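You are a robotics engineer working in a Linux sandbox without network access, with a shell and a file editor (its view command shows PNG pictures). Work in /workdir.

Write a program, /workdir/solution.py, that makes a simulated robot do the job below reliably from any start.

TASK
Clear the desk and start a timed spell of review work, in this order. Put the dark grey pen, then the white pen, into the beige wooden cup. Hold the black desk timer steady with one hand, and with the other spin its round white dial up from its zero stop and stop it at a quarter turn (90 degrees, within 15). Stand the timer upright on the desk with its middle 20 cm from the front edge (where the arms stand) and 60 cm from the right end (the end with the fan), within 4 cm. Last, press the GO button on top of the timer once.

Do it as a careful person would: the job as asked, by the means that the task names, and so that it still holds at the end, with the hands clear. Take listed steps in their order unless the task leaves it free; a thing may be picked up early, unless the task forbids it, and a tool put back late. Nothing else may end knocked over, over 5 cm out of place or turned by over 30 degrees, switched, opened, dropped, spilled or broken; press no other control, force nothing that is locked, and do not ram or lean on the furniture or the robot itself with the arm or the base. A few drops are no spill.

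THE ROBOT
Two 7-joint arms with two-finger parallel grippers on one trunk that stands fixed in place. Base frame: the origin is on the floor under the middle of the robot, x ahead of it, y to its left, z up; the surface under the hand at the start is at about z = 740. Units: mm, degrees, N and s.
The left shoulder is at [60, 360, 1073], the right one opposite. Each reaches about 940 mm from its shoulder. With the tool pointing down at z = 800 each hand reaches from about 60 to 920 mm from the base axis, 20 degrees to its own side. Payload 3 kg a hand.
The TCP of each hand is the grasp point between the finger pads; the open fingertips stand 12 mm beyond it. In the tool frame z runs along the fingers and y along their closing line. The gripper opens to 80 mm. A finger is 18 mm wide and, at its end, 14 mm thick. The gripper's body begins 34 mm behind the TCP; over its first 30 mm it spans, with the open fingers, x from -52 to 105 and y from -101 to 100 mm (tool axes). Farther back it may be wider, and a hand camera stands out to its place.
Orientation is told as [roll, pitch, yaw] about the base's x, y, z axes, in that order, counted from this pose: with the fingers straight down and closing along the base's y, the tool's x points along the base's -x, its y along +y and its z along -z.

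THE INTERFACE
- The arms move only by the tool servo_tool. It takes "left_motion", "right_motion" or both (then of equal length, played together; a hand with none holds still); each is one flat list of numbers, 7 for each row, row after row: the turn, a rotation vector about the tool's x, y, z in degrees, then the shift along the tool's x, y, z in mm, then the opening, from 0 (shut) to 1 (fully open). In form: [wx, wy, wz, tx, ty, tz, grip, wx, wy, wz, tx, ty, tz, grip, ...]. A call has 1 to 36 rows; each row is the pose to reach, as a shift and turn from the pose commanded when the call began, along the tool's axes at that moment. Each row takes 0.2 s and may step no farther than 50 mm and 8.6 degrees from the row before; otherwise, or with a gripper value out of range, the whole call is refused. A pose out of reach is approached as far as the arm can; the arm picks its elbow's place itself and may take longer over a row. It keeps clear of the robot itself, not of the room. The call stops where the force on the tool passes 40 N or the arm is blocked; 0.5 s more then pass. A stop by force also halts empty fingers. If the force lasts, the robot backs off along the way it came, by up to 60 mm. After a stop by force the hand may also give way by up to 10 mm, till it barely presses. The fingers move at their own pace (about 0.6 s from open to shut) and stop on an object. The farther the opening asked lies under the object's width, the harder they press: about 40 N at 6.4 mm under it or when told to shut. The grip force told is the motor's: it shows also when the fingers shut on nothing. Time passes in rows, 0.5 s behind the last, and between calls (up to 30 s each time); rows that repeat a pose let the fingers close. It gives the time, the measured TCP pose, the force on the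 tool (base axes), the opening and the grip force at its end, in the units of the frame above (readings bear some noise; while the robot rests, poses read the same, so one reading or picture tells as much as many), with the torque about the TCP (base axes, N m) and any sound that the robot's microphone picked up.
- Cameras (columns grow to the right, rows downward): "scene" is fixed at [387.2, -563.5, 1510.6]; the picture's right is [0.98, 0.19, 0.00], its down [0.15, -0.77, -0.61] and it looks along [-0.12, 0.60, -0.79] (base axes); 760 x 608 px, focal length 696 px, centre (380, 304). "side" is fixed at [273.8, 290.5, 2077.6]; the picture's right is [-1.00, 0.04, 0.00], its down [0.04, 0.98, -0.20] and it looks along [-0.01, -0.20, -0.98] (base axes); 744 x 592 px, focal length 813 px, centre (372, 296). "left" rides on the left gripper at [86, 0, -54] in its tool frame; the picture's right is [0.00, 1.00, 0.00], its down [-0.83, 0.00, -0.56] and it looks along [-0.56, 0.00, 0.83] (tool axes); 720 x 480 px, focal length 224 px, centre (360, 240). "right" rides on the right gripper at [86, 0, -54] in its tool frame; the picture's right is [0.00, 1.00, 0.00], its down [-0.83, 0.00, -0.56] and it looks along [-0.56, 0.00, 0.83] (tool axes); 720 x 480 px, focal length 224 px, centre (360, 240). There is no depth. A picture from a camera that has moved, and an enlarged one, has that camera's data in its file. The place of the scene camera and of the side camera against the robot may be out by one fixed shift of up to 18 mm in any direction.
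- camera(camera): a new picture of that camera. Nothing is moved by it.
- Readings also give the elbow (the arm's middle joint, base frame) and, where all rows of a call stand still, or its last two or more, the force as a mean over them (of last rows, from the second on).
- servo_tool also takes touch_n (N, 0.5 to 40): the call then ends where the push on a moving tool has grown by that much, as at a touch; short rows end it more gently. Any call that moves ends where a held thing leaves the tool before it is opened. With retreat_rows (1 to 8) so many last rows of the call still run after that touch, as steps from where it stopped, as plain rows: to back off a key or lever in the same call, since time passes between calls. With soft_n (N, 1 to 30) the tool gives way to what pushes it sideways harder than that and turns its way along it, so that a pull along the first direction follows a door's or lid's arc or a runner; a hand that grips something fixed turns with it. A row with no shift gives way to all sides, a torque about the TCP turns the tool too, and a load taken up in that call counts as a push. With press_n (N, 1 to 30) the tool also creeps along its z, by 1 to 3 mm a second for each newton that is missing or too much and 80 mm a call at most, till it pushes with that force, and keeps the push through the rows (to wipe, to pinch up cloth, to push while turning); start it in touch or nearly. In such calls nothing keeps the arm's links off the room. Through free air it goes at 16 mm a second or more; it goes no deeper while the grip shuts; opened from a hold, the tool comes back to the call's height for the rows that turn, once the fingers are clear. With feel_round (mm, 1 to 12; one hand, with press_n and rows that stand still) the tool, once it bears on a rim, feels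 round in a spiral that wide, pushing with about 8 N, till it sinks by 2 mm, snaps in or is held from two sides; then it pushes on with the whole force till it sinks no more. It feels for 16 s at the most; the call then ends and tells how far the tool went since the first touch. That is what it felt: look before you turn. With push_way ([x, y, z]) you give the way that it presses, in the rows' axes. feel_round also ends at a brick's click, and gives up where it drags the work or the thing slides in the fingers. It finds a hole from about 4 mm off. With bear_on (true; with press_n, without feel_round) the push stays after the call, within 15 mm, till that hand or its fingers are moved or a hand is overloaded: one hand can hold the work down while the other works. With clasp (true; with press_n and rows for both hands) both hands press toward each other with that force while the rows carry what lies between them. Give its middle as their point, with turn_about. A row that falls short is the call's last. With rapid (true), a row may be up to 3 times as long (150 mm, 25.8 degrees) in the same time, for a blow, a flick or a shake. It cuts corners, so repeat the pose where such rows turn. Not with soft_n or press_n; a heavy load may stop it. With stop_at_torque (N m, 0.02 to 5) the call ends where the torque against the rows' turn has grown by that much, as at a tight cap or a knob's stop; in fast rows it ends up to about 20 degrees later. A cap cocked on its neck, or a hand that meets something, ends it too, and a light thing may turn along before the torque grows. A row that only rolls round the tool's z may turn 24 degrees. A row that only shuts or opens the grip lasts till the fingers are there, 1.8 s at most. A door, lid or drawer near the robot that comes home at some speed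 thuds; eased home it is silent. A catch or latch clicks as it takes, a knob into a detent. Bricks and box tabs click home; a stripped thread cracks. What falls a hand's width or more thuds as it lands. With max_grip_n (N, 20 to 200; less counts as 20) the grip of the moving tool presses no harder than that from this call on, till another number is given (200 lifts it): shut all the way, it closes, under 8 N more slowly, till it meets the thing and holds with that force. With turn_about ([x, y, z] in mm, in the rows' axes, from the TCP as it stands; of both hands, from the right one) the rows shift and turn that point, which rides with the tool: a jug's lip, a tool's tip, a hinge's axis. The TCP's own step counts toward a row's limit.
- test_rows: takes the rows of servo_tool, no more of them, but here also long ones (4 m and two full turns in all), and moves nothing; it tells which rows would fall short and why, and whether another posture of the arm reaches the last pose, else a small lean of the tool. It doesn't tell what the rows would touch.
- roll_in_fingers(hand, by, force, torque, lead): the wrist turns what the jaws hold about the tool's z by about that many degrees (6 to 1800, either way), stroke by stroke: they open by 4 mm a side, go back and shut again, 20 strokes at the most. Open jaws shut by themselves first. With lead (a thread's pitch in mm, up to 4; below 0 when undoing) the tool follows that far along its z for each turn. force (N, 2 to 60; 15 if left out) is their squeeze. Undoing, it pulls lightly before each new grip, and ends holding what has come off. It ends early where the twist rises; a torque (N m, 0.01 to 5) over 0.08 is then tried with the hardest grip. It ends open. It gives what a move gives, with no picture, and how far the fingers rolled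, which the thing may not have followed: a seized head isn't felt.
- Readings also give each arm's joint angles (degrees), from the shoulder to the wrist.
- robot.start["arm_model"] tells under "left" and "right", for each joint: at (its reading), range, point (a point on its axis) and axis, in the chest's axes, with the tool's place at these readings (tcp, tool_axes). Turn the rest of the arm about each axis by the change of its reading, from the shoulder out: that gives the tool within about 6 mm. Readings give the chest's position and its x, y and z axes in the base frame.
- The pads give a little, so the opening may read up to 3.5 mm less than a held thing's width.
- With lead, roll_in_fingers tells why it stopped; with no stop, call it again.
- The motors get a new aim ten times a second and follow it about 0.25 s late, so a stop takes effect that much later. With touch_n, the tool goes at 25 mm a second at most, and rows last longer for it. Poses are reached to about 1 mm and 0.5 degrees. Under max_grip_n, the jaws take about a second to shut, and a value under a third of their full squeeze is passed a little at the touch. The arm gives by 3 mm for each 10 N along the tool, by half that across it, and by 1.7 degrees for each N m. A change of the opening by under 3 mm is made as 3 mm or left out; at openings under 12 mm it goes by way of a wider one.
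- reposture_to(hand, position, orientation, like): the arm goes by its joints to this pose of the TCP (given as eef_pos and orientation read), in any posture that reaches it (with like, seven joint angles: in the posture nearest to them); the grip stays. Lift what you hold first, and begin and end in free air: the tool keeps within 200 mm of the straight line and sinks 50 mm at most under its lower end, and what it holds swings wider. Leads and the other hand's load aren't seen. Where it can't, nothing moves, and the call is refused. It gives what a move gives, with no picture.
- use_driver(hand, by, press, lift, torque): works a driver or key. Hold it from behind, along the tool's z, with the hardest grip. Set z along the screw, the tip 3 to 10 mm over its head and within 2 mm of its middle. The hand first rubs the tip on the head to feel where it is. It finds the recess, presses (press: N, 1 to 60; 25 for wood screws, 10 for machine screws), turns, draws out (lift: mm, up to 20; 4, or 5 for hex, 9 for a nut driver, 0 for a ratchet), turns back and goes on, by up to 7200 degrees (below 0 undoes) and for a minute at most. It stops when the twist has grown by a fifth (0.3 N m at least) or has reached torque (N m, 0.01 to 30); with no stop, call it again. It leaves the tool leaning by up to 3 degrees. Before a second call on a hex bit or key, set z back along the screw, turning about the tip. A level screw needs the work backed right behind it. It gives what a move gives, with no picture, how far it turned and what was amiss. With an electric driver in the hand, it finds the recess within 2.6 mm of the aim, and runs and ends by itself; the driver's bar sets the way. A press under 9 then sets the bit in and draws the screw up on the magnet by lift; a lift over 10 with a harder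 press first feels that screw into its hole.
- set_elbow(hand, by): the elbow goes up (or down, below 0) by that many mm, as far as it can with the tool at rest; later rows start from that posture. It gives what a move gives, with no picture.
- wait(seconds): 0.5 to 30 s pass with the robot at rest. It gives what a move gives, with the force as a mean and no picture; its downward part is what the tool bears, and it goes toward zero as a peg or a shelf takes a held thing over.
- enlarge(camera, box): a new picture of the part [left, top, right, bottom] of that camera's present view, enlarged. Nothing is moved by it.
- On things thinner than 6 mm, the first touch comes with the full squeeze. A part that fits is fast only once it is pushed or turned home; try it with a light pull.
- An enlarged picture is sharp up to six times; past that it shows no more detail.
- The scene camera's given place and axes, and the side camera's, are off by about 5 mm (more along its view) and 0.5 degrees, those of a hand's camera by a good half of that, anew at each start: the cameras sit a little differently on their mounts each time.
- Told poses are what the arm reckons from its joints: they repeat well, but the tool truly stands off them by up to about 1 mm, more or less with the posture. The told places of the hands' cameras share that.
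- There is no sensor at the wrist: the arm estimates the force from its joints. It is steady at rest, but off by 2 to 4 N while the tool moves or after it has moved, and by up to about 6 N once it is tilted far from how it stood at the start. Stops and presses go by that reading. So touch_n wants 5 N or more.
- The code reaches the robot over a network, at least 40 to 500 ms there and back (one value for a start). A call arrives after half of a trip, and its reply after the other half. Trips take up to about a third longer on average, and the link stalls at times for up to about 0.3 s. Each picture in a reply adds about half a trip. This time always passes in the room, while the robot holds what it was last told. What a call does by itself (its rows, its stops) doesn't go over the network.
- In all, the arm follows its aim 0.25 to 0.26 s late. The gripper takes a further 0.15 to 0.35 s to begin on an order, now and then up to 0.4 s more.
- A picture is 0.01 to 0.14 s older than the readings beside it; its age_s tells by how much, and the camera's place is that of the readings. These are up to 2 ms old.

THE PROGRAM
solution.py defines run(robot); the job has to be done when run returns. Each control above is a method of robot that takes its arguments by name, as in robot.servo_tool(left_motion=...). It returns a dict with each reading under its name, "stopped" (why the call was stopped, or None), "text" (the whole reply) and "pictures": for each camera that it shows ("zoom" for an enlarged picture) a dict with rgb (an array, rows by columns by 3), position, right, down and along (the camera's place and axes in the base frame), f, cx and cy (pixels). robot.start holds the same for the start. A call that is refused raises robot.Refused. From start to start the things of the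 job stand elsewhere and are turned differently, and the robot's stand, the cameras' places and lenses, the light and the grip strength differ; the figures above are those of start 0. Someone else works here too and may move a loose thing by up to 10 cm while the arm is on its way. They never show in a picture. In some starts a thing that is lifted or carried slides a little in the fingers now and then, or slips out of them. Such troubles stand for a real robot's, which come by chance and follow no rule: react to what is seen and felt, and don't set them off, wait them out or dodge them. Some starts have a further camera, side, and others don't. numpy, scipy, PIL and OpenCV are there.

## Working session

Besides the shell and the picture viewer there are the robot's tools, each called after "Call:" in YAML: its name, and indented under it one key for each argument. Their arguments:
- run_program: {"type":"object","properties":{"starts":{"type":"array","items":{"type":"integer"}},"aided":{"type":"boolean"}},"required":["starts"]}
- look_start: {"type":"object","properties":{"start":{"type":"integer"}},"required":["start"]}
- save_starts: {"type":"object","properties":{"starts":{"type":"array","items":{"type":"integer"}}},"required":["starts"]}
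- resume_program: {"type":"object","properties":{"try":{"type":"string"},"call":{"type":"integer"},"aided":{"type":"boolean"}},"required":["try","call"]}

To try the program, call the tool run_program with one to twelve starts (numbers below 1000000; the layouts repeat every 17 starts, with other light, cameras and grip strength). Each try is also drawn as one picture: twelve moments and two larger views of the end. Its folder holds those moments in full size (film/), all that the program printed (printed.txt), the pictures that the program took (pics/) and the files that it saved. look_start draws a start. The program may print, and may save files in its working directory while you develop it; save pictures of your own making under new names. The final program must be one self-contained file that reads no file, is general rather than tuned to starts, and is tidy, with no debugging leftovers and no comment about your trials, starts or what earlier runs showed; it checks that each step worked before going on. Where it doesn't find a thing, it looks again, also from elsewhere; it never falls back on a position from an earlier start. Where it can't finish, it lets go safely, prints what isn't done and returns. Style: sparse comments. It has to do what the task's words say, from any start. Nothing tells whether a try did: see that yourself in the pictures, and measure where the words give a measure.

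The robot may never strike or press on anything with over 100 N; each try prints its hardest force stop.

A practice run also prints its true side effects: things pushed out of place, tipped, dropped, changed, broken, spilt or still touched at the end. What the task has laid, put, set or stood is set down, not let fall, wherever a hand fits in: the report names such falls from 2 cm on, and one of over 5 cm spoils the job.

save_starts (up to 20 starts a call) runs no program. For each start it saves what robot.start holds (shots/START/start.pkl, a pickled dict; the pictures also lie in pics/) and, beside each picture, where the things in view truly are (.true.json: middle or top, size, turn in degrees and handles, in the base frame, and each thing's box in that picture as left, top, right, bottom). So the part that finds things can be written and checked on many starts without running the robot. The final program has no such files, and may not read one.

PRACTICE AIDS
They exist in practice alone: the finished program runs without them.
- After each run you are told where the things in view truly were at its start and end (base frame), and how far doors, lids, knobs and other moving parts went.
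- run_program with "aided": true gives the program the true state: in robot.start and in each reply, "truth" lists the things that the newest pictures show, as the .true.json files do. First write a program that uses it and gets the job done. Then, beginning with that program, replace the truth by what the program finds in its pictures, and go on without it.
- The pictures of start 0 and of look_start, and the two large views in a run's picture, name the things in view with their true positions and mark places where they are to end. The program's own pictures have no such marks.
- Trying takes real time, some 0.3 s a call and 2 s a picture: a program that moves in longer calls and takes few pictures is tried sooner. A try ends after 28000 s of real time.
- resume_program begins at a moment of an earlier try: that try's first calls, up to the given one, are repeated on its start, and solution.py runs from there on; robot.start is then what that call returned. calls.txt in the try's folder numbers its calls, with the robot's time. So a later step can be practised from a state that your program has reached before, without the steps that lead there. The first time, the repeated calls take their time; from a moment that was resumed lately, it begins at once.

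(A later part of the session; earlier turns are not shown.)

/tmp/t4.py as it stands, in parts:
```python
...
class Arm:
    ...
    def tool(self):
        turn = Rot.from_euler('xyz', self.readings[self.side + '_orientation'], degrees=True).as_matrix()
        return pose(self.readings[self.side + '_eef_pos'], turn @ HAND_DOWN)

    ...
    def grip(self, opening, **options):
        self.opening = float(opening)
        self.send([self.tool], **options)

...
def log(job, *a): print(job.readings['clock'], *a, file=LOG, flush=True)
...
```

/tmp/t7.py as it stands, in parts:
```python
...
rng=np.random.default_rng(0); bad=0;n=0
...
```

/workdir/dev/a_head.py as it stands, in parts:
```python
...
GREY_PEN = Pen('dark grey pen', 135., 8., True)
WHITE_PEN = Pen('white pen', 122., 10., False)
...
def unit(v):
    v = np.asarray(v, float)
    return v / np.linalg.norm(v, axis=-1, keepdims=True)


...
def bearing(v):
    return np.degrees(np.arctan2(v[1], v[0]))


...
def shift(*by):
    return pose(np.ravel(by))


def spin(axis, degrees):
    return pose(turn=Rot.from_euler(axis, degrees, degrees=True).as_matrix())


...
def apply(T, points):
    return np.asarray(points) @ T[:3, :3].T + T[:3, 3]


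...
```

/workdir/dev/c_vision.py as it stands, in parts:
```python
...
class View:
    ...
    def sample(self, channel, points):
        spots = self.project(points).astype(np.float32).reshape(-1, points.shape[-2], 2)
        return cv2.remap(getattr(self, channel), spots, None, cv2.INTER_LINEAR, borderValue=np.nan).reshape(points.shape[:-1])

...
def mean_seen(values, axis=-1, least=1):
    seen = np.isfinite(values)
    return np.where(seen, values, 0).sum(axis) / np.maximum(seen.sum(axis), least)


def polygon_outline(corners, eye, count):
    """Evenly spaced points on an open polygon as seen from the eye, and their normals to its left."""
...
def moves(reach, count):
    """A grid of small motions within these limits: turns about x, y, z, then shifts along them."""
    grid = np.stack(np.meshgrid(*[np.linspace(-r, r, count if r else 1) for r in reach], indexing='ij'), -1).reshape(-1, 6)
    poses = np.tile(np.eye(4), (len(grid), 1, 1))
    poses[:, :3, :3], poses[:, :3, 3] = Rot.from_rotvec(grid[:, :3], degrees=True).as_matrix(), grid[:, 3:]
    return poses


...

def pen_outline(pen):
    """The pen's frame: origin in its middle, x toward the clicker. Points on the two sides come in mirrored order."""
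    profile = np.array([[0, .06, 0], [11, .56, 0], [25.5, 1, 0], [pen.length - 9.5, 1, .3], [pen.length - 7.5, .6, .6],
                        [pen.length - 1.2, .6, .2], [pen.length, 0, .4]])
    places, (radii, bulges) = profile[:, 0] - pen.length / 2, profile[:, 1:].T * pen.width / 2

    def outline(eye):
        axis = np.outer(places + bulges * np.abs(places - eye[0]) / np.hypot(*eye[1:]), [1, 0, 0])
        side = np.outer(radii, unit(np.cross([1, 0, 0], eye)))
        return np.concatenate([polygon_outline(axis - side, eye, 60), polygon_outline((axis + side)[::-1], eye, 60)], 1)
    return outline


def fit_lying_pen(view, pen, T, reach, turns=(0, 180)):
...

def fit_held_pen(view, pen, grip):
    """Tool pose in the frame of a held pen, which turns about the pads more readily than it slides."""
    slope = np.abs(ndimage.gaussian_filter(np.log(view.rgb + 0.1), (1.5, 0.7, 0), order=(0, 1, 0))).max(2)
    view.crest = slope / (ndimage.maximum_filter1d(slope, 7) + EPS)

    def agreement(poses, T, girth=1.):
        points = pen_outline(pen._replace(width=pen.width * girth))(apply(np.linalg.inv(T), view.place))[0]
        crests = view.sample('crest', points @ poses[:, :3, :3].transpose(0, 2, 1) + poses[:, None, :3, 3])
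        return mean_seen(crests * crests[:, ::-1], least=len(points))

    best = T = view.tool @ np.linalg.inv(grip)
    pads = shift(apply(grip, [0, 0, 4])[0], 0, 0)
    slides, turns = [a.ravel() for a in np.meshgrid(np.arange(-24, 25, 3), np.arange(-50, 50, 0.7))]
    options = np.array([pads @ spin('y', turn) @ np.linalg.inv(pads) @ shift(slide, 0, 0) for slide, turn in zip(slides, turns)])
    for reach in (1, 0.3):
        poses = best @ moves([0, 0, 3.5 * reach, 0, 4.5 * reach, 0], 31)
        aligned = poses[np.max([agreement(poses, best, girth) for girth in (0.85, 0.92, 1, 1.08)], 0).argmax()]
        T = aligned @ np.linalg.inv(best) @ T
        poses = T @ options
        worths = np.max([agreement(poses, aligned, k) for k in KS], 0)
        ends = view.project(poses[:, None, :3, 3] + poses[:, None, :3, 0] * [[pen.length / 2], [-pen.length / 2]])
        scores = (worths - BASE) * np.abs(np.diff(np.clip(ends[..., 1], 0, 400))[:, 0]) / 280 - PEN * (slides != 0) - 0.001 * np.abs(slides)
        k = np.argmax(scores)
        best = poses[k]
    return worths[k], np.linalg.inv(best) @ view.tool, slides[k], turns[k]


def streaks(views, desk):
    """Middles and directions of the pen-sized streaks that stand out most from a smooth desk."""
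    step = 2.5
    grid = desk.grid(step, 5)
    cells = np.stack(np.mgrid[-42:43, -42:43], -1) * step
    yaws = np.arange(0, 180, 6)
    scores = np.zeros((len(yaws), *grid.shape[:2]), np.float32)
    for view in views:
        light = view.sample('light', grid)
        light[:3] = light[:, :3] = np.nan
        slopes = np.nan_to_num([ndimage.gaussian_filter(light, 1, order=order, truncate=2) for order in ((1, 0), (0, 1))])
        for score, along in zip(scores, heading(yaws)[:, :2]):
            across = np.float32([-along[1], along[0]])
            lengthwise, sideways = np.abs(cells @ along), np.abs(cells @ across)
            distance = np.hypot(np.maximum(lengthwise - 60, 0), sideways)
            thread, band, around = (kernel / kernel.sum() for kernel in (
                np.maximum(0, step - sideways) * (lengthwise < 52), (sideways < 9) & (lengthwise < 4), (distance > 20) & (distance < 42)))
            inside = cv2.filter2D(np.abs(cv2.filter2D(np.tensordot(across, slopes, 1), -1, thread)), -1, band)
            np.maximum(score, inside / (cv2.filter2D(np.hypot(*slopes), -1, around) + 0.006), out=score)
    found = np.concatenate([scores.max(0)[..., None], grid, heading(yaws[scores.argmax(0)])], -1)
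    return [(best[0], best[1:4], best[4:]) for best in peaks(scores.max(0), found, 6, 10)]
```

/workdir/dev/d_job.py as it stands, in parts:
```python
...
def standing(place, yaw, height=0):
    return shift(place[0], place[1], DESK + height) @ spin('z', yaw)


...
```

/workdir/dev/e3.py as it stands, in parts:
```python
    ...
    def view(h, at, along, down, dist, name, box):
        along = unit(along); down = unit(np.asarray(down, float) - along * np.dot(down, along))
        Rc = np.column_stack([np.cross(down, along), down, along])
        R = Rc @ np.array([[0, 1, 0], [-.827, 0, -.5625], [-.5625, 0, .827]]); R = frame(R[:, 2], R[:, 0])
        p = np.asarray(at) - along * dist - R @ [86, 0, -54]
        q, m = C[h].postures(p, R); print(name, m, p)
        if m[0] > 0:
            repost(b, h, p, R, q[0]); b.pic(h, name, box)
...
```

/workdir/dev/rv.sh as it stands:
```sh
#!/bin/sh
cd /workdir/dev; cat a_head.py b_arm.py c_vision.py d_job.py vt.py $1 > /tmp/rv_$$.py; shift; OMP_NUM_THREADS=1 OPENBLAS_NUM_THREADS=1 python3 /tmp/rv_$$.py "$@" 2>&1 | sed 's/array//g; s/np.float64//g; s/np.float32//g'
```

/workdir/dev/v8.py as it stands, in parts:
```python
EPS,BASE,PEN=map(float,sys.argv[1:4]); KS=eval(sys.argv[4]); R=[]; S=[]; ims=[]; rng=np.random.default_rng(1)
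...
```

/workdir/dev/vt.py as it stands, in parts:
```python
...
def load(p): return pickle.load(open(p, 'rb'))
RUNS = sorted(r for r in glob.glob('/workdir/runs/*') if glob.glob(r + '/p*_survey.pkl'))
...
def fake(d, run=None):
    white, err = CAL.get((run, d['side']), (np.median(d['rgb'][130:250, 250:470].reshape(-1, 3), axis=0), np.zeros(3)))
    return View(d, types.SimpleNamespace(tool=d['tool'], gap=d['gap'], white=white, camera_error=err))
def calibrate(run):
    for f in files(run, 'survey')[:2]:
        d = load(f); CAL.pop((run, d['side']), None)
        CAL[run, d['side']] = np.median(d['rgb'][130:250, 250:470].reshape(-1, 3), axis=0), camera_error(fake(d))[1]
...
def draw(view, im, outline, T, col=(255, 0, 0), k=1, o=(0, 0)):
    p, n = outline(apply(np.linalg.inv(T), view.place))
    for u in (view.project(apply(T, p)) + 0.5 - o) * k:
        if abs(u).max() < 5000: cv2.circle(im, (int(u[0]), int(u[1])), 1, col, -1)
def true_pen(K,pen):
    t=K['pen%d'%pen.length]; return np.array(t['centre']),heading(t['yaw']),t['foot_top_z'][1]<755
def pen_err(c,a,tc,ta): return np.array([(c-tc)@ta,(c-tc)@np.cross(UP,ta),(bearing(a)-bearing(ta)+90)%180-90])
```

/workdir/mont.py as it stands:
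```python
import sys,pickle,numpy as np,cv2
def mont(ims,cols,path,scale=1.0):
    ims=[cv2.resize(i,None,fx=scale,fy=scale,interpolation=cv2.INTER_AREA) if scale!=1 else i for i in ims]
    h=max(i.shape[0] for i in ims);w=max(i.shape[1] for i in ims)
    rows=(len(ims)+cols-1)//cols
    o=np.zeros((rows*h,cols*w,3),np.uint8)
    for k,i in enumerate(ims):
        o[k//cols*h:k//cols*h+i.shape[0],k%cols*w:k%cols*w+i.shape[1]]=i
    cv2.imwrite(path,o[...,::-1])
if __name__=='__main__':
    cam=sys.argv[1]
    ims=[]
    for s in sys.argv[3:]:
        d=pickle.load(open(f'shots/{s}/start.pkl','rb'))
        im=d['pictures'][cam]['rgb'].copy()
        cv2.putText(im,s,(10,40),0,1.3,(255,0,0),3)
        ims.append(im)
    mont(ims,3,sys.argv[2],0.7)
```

```bash
cd /workdir; python3 - <<'E'
s=open('dev/c_vision.py').read()
i=s.index('def fit_held_pen'); j=s.index('def streaks')
s=s[:i]+'''def fit_held_pen(view, pen, grip):
    """Tool pose in the frame of a held pen, which turns about the pads more readily than it slides."""
    slope = np.abs(ndimage.gaussian_filter(np.log(view.rgb + 0.1), (1, 0.7, 0), order=(0, 1, 0))).max(2)
    view.crest = slope / (ndimage.maximum_filter1d(slope, 7) + EPS)

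    def agreement(poses, T, girth, low, high):
        points = pen_outline(pen._replace(width=pen.width * girth), 240)(apply(np.linalg.inv(T), view.place))[0]
        points = points[(points[:, 0] > low) & (points[:, 0] < high)]
        crests = view.sample('crest', points @ poses[:, :3, :3].transpose(0, 2, 1) + poses[:, None, :3, 3])
        return mean_seen(crests * crests[:, ::-1], least=len(points))

    best = T = view.tool @ np.linalg.inv(grip)
    pads = shift(apply(grip, [0, 0, 4])[0], 0, 0)
    slides, turns = [a.ravel() for a in np.meshgrid(np.arange(-24, 25, 2), np.arange(-50, 50, 0.7))]
    options = np.array([pads @ spin('y', turn) @ np.linalg.inv(pads) @ shift(slide, 0, 0) for slide, turn in zip(slides, turns)])
    half = pen.length / 2
    for reach in (1, 0.3):
        poses = best @ moves([0, 0, 3.5 * reach, 0, 4.5 * reach, 0], 31)
        aligned = poses[np.max([agreement(poses, best, girth, -half, half) for girth in (0.85, 0.92, 1, 1.08)], 0).argmax()]
        T = aligned @ np.linalg.inv(best) @ T
        poses = T @ options
        worths = sum(w * np.max([agreement(poses, aligned, k, *part) for k in KS], 0) for w, part in (((1 - BASE) / 2, (-half, 24 - half)), ((1 - BASE) / 2, (half - 13, half)), (BASE, (-half, half))))
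        k = np.argmax(worths - PEN * (slides != 0) - 0.002 * np.abs(slides) - 0.001 * np.abs(turns))
        best = poses[k]
    return worths[k], np.linalg.inv(best) @ view.tool, slides[k], turns[k]


'''+s[j:]
s=s.replace("def pen_outline(pen):","def pen_outline(pen, count=60):").replace("eye, 60), polygon_outline((axis + side)[::-1], eye, 60)]","eye, count), polygon_outline((axis + side)[::-1], eye, count)]")
open('dev/c_vision.py','w').write(s)
E
(for p in "0.01 0 .03 [1]" "0.01 .3 .05 [1]" ; do echo $p; sh dev/rv.sh v8.py $p | grep -v LYING | awk 'END{print NR, $0}'; done) > /tmp/o5 2>&1 & for p in "0.01 .3 .05 [.94,1,1.06] 1" ; do echo $p; sh dev/rv.sh v8.py $p | grep -v LYING; done; wait; cat /tmp/o5
```

```text
0.01 .3 .05 [.94,1,1.06] 1
008_start0/p22_heldpen.pkl 122.0 [46.7  0.6  2.5 -3.8  0.  -6.6 10.8] true [ 0.4 -0.9  0.2]
008_start4/p19_heldpen.pkl 122.0 [45.9  2.3  0.6 -3.5  0.   6.7 11.1] true [-0.6 -0.2  0. ]
008_start5/p15_heldpen.pkl 122.0 [ 55.7   2.7  -0.8  -2.7  -2.  -26.2  42.9] true [-11.6   0.9  15.1]
008_start5/p16_heldpen.pkl 122.0 [ 56.6   4.    1.8  -0.9  -4.  -25.5  42.4] true [-11.5   0.2  14.7]
008_start5/p17_heldpen.pkl 122.0 [ 59.6   4.    1.1  -1.4  -4.  -24.8  41.2] true [-11.1   0.9  15. ]
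009_start6/p21_heldpen.pkl 122.0 [60.2 -3.   0.1 -2.9 -4.  -1.7  4.9] true [0. 0. 0.]
009_start6/p22_heldpen.pkl 122.0 [42.3 -4.5  0.5 -1.2 -4.   1.8  5. ] true [ 0.5 -0.3  0.1]
009_start8/p12_heldpen.pkl 135.0 [52.1 -2.6  0.9 -3.5 -4.  -2.4  6. ] true [-0.1 -1.1  0.2]
009_start8/p24_heldpen.pkl 122.0 [61.4 -1.4 -0.2 -6.7  4.   9.5 15.6] true [-0.1  0.   0.5]
010_start10/p07_heldpen.pkl 135.0 [58.4  2.4 -2.8 -3.2  0.   6.  11.4] true [-0.6 -0.2 -0.3]
010_start10/p08_heldpen.pkl 135.0 [57.9  2.3 -2.2 -3.   0.   6.7 12.6] true [-0.3 -0.8 -0.9]
010_start22/p05_heldpen.pkl 135.0 [62.2 -3.5  0.1 -6.3  6.   6.  12.6] true [0. 0. 0.]
010_start22/p06_heldpen.pkl 135.0 [65.8 -3.7 -0.3 -5.4  6.   5.3 11.5] true [-0.   0.1 -0.5]
010_start22/p07_heldpen.pkl 135.0 [62.4 -2.  -0.4 -8.1  6.   8.8 17.3] true [-0.8  0.1  0.2]
010_start9/p07_heldpen.pkl 135.0 [54.5 -3.2  0.2 -7.7 -6.   1.8  7.1] true [-2.6 -0.9  5.7]
010_start9/p08_heldpen.pkl 135.0 [55.7 -3.2  0.2 -7.7 -6.   1.8  7.1] true [-2.6 -0.9  5.7]
013_start13/p17_heldpen.pkl 122.0 [60.  -3.8  0.2 -5.8 -6.  -5.2 10.7] true [0. 0. 0.]
013_start13/p19_heldpen.pkl 122.0 [53.9 -2.4 -0.7 -5.6 -4.  -5.2  9.9] true [0.4 0.5 0.7]
013_start14/p07_heldpen.pkl 135.0 [49.  -4.6 -0.9 -5.8 -6.  -4.5 10.6] true [ 0.8 -0.1  0.1]
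013_start14/p08_heldpen.pkl 135.0 [44.4 -4.4 -1.9 -6.6 -6.  -4.5 10.5] true [0.7 1.  0.9]
013_start14/p19_heldpen.pkl 122.0 [64.1  0.9  1.3 -4.5  0.   4.6  7.7] true [0.3 0.4 2.1]
013_start14/p20_heldpen.pkl 122.0 [58.7  1.7  1.9 -4.4  0.   3.9  6.6] true [-0.7 -0.2  2.4]
013_start14/p23_heldpen.pkl 122.0 [56.7  1.4 -0.2 -4.4  0.   1.1  1.9] true [-1.1 -0.4  3.8]
013_start14/p24_heldpen.pkl 122.0 [51.1  1.5  2.1 -3.5  0.   0.4  2.3] true [-1.4 -0.   3.3]
013_start14/p25_heldpen.pkl 122.0 [50.7  1.3  1.5 -4.6  0.   1.1  2.3] true [-1.  -0.2  4.1]
013_start16/p07_heldpen.pkl 135.0 [39.1 -3.6 -2.6 -2.5 -4.  -2.4  6.7] true [ 1.   0.6 -1.1]
013_start16/p08_heldpen.pkl 135.0 [59.1 -3.6 -2.9 -3.5 -4.  -2.4  6.7] true [ 1.   0.7 -0.1]
013_start16/p23_heldpen.pkl 122.0 [ 34.1   1.6   0.9 -13.1   0.   22.1  36.6] true [0. 0. 0.]
013_start16/p26_heldpen.pkl 122.0 [ 42.    7.4  -3.4   9.6 -12.   -9.4  20.8] true [1.  1.3 1.2]
147 min [ 34.1  -4.6  -3.8 -13.1 -12.  -26.2   0.5] med [56.2  0.1  0.1 -0.5  0.  -0.3  2.9] max [72.4  7.4  4.5  9.6  6.  22.1 42.9] [7.8 1.6 1.3 2.4 2.1 5.  7.1] 0.776831865310669
0.01 0 .03 [1]
51 147 min [ 25.9 -18.1  -3.9 -25.3 -24.  -36.    0.6] med [51.5 -0.3  0.1 -1.6  0.  -0.3  4.6] max [69.7 14.7  4.6 21.6 12.  22.8 65.4] [9.4 2.9 1.3 4.3 4.3 6.8 9.8] 0.4392695426940918
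0.01 .3 .05 [1]
38 147 min [ 31.3  -6.9  -3.9 -11.5 -10.  -27.6   0.5] med [53.3  0.1  0.1 -1.   0.  -0.3  4.2] max [71.6  4.   4.6  1.9  6.  19.3 46.5] [8.5 1.8 1.3 2.6 2.4 5.2 7.3] 0.44597744941711426
```

```bash
cd /workdir; cat > dev/v8.py <<'E'
EPS,BASE,PEN=map(float,sys.argv[1:4]); KS=eval(sys.argv[4]); R=[]; ims=[]; rng=np.random.default_rng(1); L=[]
for run in RUNS:
    calibrate(run); grip=None
    for f in sorted(glob.glob(run+'/p*.pkl')):
        if 'penhover' in f: grip=None
        if 'heldpen' not in f: continue
        d=load(f)
        if d['extra'] is None: continue
        v=fake(d,run); pen=GREY_PEN if d['extra'][0]==135 else WHITE_PEN; was=d['extra'][1]
        c,a,ly=true_pen(d['truth'],pen); tc=apply(np.linalg.inv(d['tool']),c)
        if grip is None:
            s,T=fit_lying_pen(v,pen,standing(apply(v.tool,tc*[1,0,1]),bearing(a)),[0,0,3,8,3,0],[0]); grip=np.linalg.inv(T)@v.tool; c0=tc; e0=pen_err(T[:3,3],T[:3,0],c,a)
            ax0=unit(was[0]-was[1]); piv=c0-ax0*((c0-[0,0,4])@ax0); n=0; L.append(e0[0]); continue
        n+=1
        if n>2: continue
        t0=time.time(); s,g,sl,tu=fit_held_pen(v,pen,grip); t1=time.time()
        way=np.sign(-grip[0,3]); tip=lambda g:apply(np.linalg.inv(g),[way*pen.length/2,0,0])
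        ax=unit((tc-piv)*[1,0,1]) if np.linalg.norm(tc-c0)>2.4 else ax0; ttip=tc+ax*pen.length/2; nrm=np.cross(ax,[0,1,0])
        row=[s*100,(tip(g)-ttip)@ax,(tip(g)-ttip)@nrm,(tip(grip)-ttip)@nrm,sl,tu]; R.append(row)
        if abs(row[2])>8:
            print(f[14:],pen.length,np.array(row),'true',tc-c0)
            im=cv2.resize(d['rgb'][20:410,330:390],None,fx=2,fy=2,interpolation=cv2.INTER_CUBIC); draw(v,im,pen_outline(pen),v.tool@np.linalg.inv(g),k=2,o=(330,20)); ims.append(im)
R=np.array(R); print(len(R),'mean',R.mean(0),'std',R.std(0),'perp pct',np.percentile(abs(R[:,2]),[50,75,90,100]),'lying',np.mean(L).round(1),np.std(L).round(1))
if len(sys.argv)>5: mont(ims[:12],12,'/workdir/v/s.png')
E
(for p in "0.01 .5 .08 [.94,1,1.06]" "0.01 .3 .5 [.94,1,1.06]" ; do echo $p; sh dev/rv.sh v8.py $p | awk 'END{print NR, $0}'; done) > /tmp/o5 2>&1 & for p in "0.01 .3 .08 [.94,1,1.06] 1" ; do echo $p; sh dev/rv.sh v8.py $p; done; wait; cat /tmp/o5
```

```text
0.01 .3 .08 [.94,1,1.06] 1
008_start4/p19_heldpen.pkl 122.0 [ 45.9   0.3 -11.3  -0.3   0.    6.7] true [-0.6 -0.2  0. ]
008_start5/p15_heldpen.pkl 122.0 [ 48.4  -4.1 -10.  -49.1   0.  -25.5] true [-11.6   0.9  15.1]
008_start5/p16_heldpen.pkl 122.0 [ 48.3  -4.4 -14.9 -48.4   0.  -22. ] true [-11.5   0.2  14.7]
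010_start10/p07_heldpen.pkl 135.0 [ 58.4  -2.2 -11.   -0.1   0.    6. ] true [-0.6 -0.2 -0.3]
010_start22/p07_heldpen.pkl 135.0 [ 62.4  -4.8 -16.3  -0.6   6.    8.8] true [-0.8  0.1  0.2]
010_start9/p07_heldpen.pkl 135.0 [ 54.5  -4.9 -12.6 -16.8  -6.    1.8] true [-2.6 -0.9  5.7]
013_start14/p19_heldpen.pkl 122.0 [64.1 -3.2 -9.3 -1.7  0.   4.6] true [0.3 0.4 2.1]
013_start16/p24_heldpen.pkl 122.0 [ 36.5  -3.3 -10.7   0.5   0.    6.7] true [ 0.9  0.7 -0.2]
013_start16/p25_heldpen.pkl 122.0 [51.4 -3.  -9.1 -0.3  0.   5.3] true [0.7 1.  0.5]
68 mean [55.5  0.5 -1.8 -2.  -0.2 -0. ] std [9.1 2.2 4.8 8.6 1.6 4.9] perp pct [ 2.   4.4  9.5 16.3] lying 1.3 1.6
0.01 .5 .08 [.94,1,1.06]
10 68 mean [56.9  0.6 -1.5 -2.  -0.5 -0.3] std [9.2 2.3 4.7 8.6 1.8 4.8] perp pct [ 2.1  4.3  9.8 14.9] lying 1.3 1.6
0.01 .3 .5 [.94,1,1.06]
9 68 mean [54.8  0.7 -1.2 -2.   0.   0.3] std [9.8 2.  5.6 8.6 0.  5.3] perp pct [ 1.9  4.3  9.  29.3] lying 1.3 1.6
```

View /workdir/v/s.png

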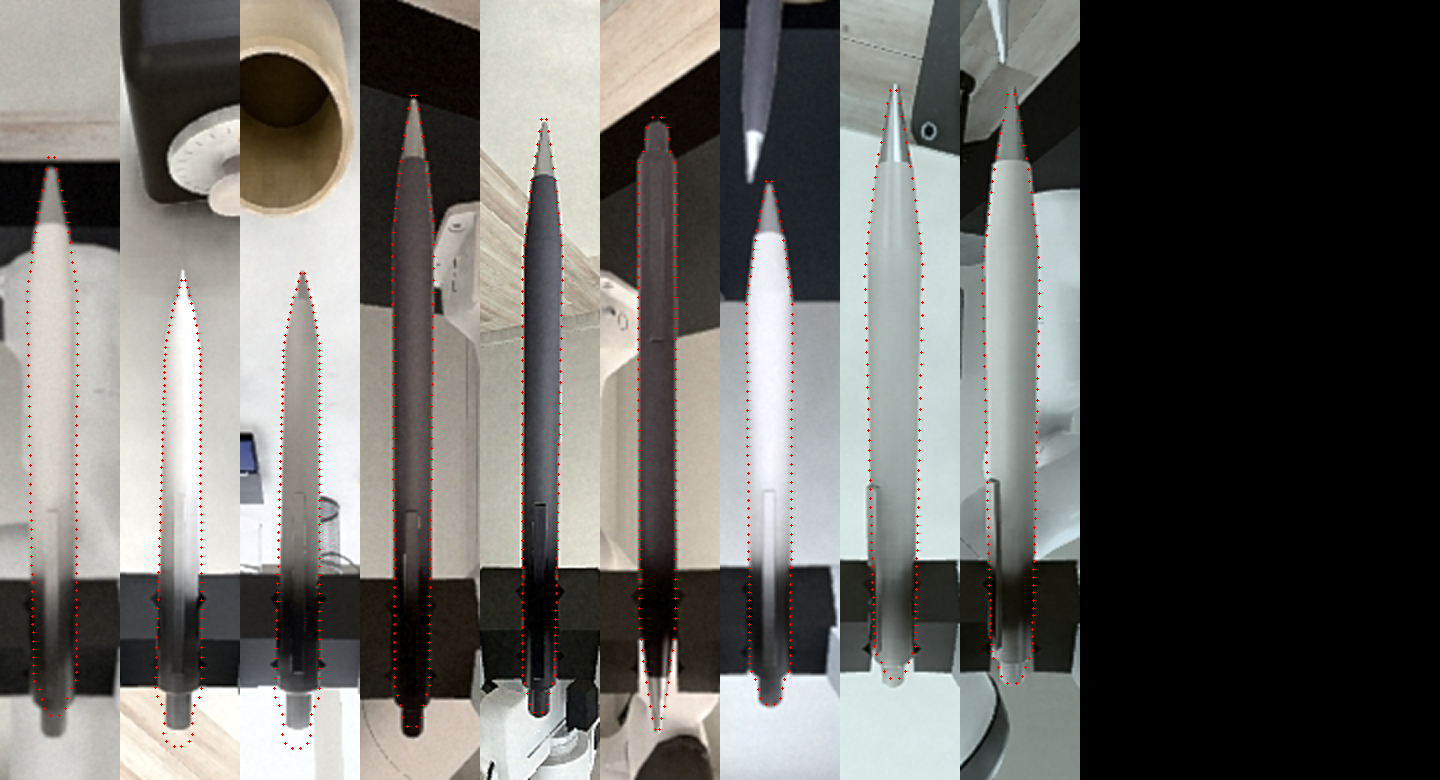

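```bash
cd /workdir; python3 - <<'E'
s=open('dev/c_vision.py').read()
i=s.index('def fit_held_pen'); j=s.index('def streaks')
s=s[:i]+'''def fit_held_pen(view, pen, grip, lifted):
    """Tool pose in the frame of a gripped pen. Once lifted, it turns about the pads more readily than it slides."""
    slope = np.abs(ndimage.gaussian_filter(np.log(view.rgb + 0.1), (1, 0.7, 0), order=(0, 1, 0))).max(2)
    view.crest = slope / (ndimage.maximum_filter1d(slope, 7) + 0.01)

    def agreement(poses, near, low=-np.inf, high=np.inf):
        scores = []
        for girth in (0.88, 0.94, 1, 1.06):
            points = pen_outline(pen._replace(width=pen.width * girth), 140)(apply(np.linalg.inv(near), view.place))[0]
            points = points[(points[:, 0] > low) & (points[:, 0] < high)]
            crests = view.sample('crest', points @ poses[:, :3, :3].transpose(0, 2, 1) + poses[:, None, :3, 3])
            scores.append(mean_seen(crests * crests[:, ::-1], least=len(points)))
        return np.max(scores, 0)

    if lifted:
        slides, turns = [a.ravel() for a in np.meshgrid(np.arange(-24, 25, 2), np.arange(-50, 51))]
        costs = PEN * (slides != 0) + 0.002 * np.abs(slides) + 0.001 * np.abs(turns)
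    else:
        slides = np.arange(-20, 20.1, 0.5)
        turns, costs = 0 * slides, 0.004 * np.abs(slides)
    pads = apply(grip, [0, 0, 4]) * [1, 0, 0]
    options = np.array([shift(pads) @ spin('y', turn) @ shift([slide, 0, 0] - pads) for slide, turn in zip(slides, turns)])
    best = T = view.tool @ np.linalg.inv(grip)
    for reach in (1, 0.3):
        poses = best @ moves([0, 0, 3.5 * reach, 0, 4.5 * reach, 0], 31)
        aligned = poses[agreement(poses, best).argmax()]
        T = aligned @ np.linalg.inv(best) @ T
        parts = {}, {'high': 24 - pen.length / 2}, {'low': pen.length / 2 - 13}
        scores = np.mean([agreement(T @ options, aligned, **part) for part in parts], 0)
        k = np.argmax(scores - costs)
        best = T @ options[k]
    return scores[k], np.linalg.inv(best) @ view.tool, slides[k], turns[k]


'''+s[j:]
open('dev/c_vision.py','w').write(s)
s=open('dev/v8.py').read()
s=s.replace("EPS,BASE,PEN=map(float,sys.argv[1:4]); KS=eval(sys.argv[4]);","PEN=float(sys.argv[1]);").replace("len(sys.argv)>5","len(sys.argv)>2")
s=s.replace("s,T=fit_lying_pen(v,pen,standing(apply(v.tool,tc*[1,0,1]),bearing(a)),[0,0,3,8,3,0],[0]); grip=np.linalg.inv(T)@v.tool;","T=standing(apply(v.tool,tc*[1,0,1])+a*rng.uniform(-3,3),bearing(a),pen.width/2); s,grip,_,_=fit_held_pen(v,pen,np.linalg.inv(T)@v.tool,False); T=v.tool@np.linalg.inv(grip); SS.append(s);").replace("fit_held_pen(v,pen,grip);","fit_held_pen(v,pen,grip,True);").replace("L=[]","L=[];SS=[]").replace("np.std(L).round(1))","np.std(L).round(1),np.abs(L).max().round(1),min(SS),R[:,0].min(),t1-t0)").replace("abs(row[2])>8","abs(row[2])>6").replace("if n>2: continue","")
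open('dev/v8.py','w').write(s)
E
sh dev/rv.sh v8.py .04 | awk 'END{print NR, $0}' > /tmp/o5 2>&1 & sh dev/rv.sh v8.py .08 1; wait; cat /tmp/o5
```

```text
008_start0/p21_heldpen.pkl 122.0 [42.9 -0.4 -7.  -0.5  0.  -4. ] true [-0.1 -0.5  0.5]
008_start0/p22_heldpen.pkl 122.0 [46.6 -1.1 -9.9 -0.1  0.  -6. ] true [ 0.4 -0.9  0.2]
008_start4/p19_heldpen.pkl 122.0 [ 48.2   0.6 -10.2  -0.3   0.    6. ] true [-0.6 -0.2  0. ]
008_start5/p15_heldpen.pkl 122.0 [ 49.   -4.3  -9.2 -48.9   0.  -26. ] true [-11.6   0.9  15.1]
008_start5/p16_heldpen.pkl 122.0 [ 62.9  -0.1 -10.5 -48.3  -4.  -25. ] true [-11.5   0.2  14.7]
008_start5/p17_heldpen.pkl 122.0 [ 52.4  -5.1 -14.3 -47.7   0.  -22. ] true [-11.1   0.9  15. ]
009_start5/p07_heldpen.pkl 135.0 [47.6 -5.1 -9.7 -0.6  0.   5. ] true [1.6 0.1 1.6]
009_start5/p08_heldpen.pkl 135.0 [56.5 -4.8 -8.2 -0.9  0.   4. ] true [ 1.4 -0.3  1.9]
009_start7/p19_heldpen.pkl 122.0 [ 48.4  -2.5 -16.    0.3   0.  -10. ] true [ 0.1 -1.  -0.2]
009_start7/p20_heldpen.pkl 122.0 [ 48.9  -1.7 -14.8  -0.2   0.   -9. ] true [-0.5 -0.9 -0.1]
010_start10/p07_heldpen.pkl 135.0 [ 55.5  -2.9 -12.8  -0.1   0.    7. ] true [-0.6 -0.2 -0.3]
010_start10/p08_heldpen.pkl 135.0 [ 56.7  -2.9 -12.1   0.6   0.    7. ] true [-0.3 -0.8 -0.9]
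010_start11/p12_heldpen.pkl 135.0 [52.5  0.1 -6.3 -0.7  0.  -3. ] true [0.8 0.6 1.3]
010_start11/p13_heldpen.pkl 135.0 [44.2  0.  -6.5 -0.8  0.  -3. ] true [0.8 0.1 1.4]
010_start22/p07_heldpen.pkl 135.0 [56.7 -0.3 -8.  -0.6  0.   4. ] true [-0.8  0.1  0.2]
010_start22/p08_heldpen.pkl 135.0 [57.8 -1.2 -7.5 -0.1  0.   4. ] true [0.2 0.3 0.2]
010_start9/p07_heldpen.pkl 135.0 [ 51.7  -4.6 -12.3 -16.8  -6.    2. ] true [-2.6 -0.9  5.7]
010_start9/p08_heldpen.pkl 135.0 [ 53.9  -4.6 -12.3 -16.8  -6.    2. ] true [-2.6 -0.9  5.7]
013_start13/p18_heldpen.pkl 122.0 [41.6 -0.9 -9.8  0.3  0.  -6. ] true [0.9 0.3 0.2]
013_start13/p19_heldpen.pkl 122.0 [52.  -0.6 -8.8 -0.4  0.  -5. ] true [0.4 0.5 0.7]
013_start13/p20_heldpen.pkl 122.0 [55.3 -0.9 -8.2  0.2  0.  -5. ] true [1.  0.5 0.3]
013_start14/p07_heldpen.pkl 135.0 [ 49.7  -6.5 -10.6   0.3  -8.   -6. ] true [ 0.8 -0.1  0.1]
013_start14/p08_heldpen.pkl 135.0 [48.9  1.3  9.3 -0.4  0.   5. ] true [0.7 1.  0.9]
013_start14/p19_heldpen.pkl 122.0 [63.6 -2.5 -6.7 -1.7  0.   3. ] true [0.3 0.4 2.1]
013_start14/p20_heldpen.pkl 122.0 [60.  -2.3 -9.8 -6.5  0.   2. ] true [-0.7 -0.2  2.4]
013_start14/p23_heldpen.pkl 122.0 [ 60.7  -2.8 -10.1 -10.1   0.    0. ] true [-1.1 -0.4  3.8]
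013_start14/p24_heldpen.pkl 122.0 [64.7 -2.1 -8.  -9.6  0.  -1. ] true [-1.4 -0.   3.3]
013_start14/p25_heldpen.pkl 122.0 [ 53.9  -3.1 -10.6 -10.6   0.    0. ] true [-1.  -0.2  4.1]
109 mean [53.7 -0.  -2.9 -3.1 -0.2 -0.5] std [7.8 2.1 4.8 8.7 1.2 5.1] perp pct [ 2.9  6.3 10.2 16. ] lying 1.0 1.6 4.7 0.3774980817522322 25.670218060475698 0.4465208053588867
32 109 mean [55.  -0.3 -3.6 -3.1 -0.6 -0.9] std [7.5 1.9 4.8 8.7 1.7 5.3] perp pct [ 3.   7.  10.3 16. ] lying 1.0 1.6 4.7 0.3774980817522322 35.81430071876162 0.4602549076080322
```

```bash
cd /workdir; sed -i 's/costs = PEN \* (slides != 0) + 0.002 \* np.abs(slides) + 0.001 \* np.abs(turns)/costs = 0.06 * (slides != 0) + PEN * ((turns != 0) | (slides != 0)) + 0.002 * np.abs(slides) + 0.001 * np.abs(turns)/' dev/c_vision.py
sh dev/rv.sh v8.py .04 | awk 'END{print NR, $0}' > /tmp/o5 2>&1 & sh dev/rv.sh v8.py .08 | cut -c1-150; wait; cat /tmp/o5
```

```text
008_start0/p21_heldpen.pkl 122.0 [42.9 -0.4 -7.  -0.5  0.  -4. ] true [-0.1 -0.5  0.5]
008_start0/p22_heldpen.pkl 122.0 [46.6 -1.1 -9.9 -0.1  0.  -6. ] true [ 0.4 -0.9  0.2]
008_start4/p19_heldpen.pkl 122.0 [ 48.2   0.6 -10.2  -0.3   0.    6. ] true [-0.6 -0.2  0. ]
008_start5/p15_heldpen.pkl 122.0 [ 55.8  -2.1  -7.7 -48.9  -2.  -27. ] true [-11.6   0.9  15.1]
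008_start5/p16_heldpen.pkl 122.0 [ 62.9  -0.1 -10.5 -48.3  -4.  -25. ] true [-11.5   0.2  14.7]
008_start5/p17_heldpen.pkl 122.0 [ 60.8  -0.5  -9.8 -47.7  -4.  -25. ] true [-11.1   0.9  15. ]
009_start7/p19_heldpen.pkl 122.0 [ 48.4  -2.5 -16.    0.3   0.  -10. ] true [ 0.1 -1.  -0.2]
009_start7/p20_heldpen.pkl 122.0 [ 48.9  -1.7 -14.8  -0.2   0.   -9. ] true [-0.5 -0.9 -0.1]
010_start10/p07_heldpen.pkl 135.0 [ 55.5  -2.9 -12.8  -0.1   0.    7. ] true [-0.6 -0.2 -0.3]
010_start10/p08_heldpen.pkl 135.0 [ 56.7  -2.9 -12.1   0.6   0.    7. ] true [-0.3 -0.8 -0.9]
010_start10/p19_heldpen.pkl 122.0 [ 35.4  -0.6 -10.4 -10.4   0.    0. ] true [-1.7 -1.2  3.3]
010_start10/p20_heldpen.pkl 122.0 [ 36.3  -0.6 -10.4 -10.4   0.    0. ] true [-1.7 -1.2  3.3]
010_start10/p22_heldpen.pkl 122.0 [37.5 -0.  -9.9 -9.9  0.   0. ] true [-2.  -1.8  2.9]
010_start22/p07_heldpen.pkl 135.0 [57.4 -0.3 -8.  -0.6  0.   4. ] true [-0.8  0.1  0.2]
010_start22/p08_heldpen.pkl 135.0 [57.8 -1.2 -7.5 -0.1  0.   4. ] true [0.2 0.3 0.2]
010_start9/p07_heldpen.pkl 135.0 [ 51.7  -4.6 -12.3 -16.8  -6.    2. ] true [-2.6 -0.9  5.7]
010_start9/p08_heldpen.pkl 135.0 [ 53.9  -4.6 -12.3 -16.8  -6.    2. ] true [-2.6 -0.9  5.7]
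010_start9/p10_heldpen.pkl 135.0 [ 57.6  -1.6  -8.5 -16.4  -4.    4. ] true [-3.   0.   5.2]
013_start13/p19_heldpen.pkl 122.0 [52.  -0.6 -8.8 -0.4  0.  -5. ] true [0.4 0.5 0.7]
013_start13/p20_heldpen.pkl 122.0 [55.3 -0.9 -8.2  0.2  0.  -5. ] true [1.  0.5 0.3]
013_start14/p08_heldpen.pkl 135.0 [48.9  1.3  9.3 -0.4  0.   5. ] true [0.7 1.  0.9]
013_start14/p19_heldpen.pkl 122.0 [63.6 -2.5 -6.7 -1.7  0.   3. ] true [0.3 0.4 2.1]
013_start14/p20_heldpen.pkl 122.0 [60.8 -2.3 -9.8 -6.5  0.   2. ] true [-0.7 -0.2  2.4]
013_start14/p23_heldpen.pkl 122.0 [ 60.7  -2.8 -10.1 -10.1   0.    0. ] true [-1.1 -0.4  3.8]
013_start14/p24_heldpen.pkl 122.0 [64.5 -2.2 -9.7 -9.6  0.   0. ] true [-1.4 -0.   3.3]
013_start14/p25_heldpen.pkl 122.0 [ 53.9  -3.1 -10.6 -10.6   0.    0. ] true [-1.  -0.2  4.1]
109 mean [51.7  0.2 -2.4 -3.1 -0.3 -0.6] std [8.8 1.8 4.6 8.7 1.1 4.9] perp pct [ 0.6  4.6 10.2 16. ] lying 1.0 1.6 4.7 0.3774980817522322 24.30022431
26 109 mean [53.5  0.1 -2.5 -3.1 -0.4 -0.6] std [8.6 1.8 4.5 8.7 1.2 5.1] perp pct [ 1.6  4.7  9.8 16. ] lying 1.0 1.6 4.7 0.3774980817522322 24.300224319501442 0.5090465545654297
```

```bash
cd /workdir; python3 - <<'E'
import pickle,glob
from mont import mont
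L=lambda f:pickle.load(open(f,'rb'))['rgb']
ims=[]
for s in (12,14,16):
    ims+=[L(f) for f in sorted(glob.glob(f'runs/013_start{s}/p*_dial.pkl'))[:4]]
ims+=[L(glob.glob(f'runs/013_start{s}/p*_standdial.pkl')[0]) for s in (12,14,16,13)]
for s in (12,14):
    ims+=[L(f) for f in sorted(glob.glob(f'runs/013_start{s}/p*_cuptop.pkl'))[:2]]
ims+=[L(f) for f in sorted(glob.glob(f'runs/013_start12/p*_cupcheck.pkl'))[:4]]
mont(ims,4,'v/t.png',0.5)
E
```

```text
(no output)
```

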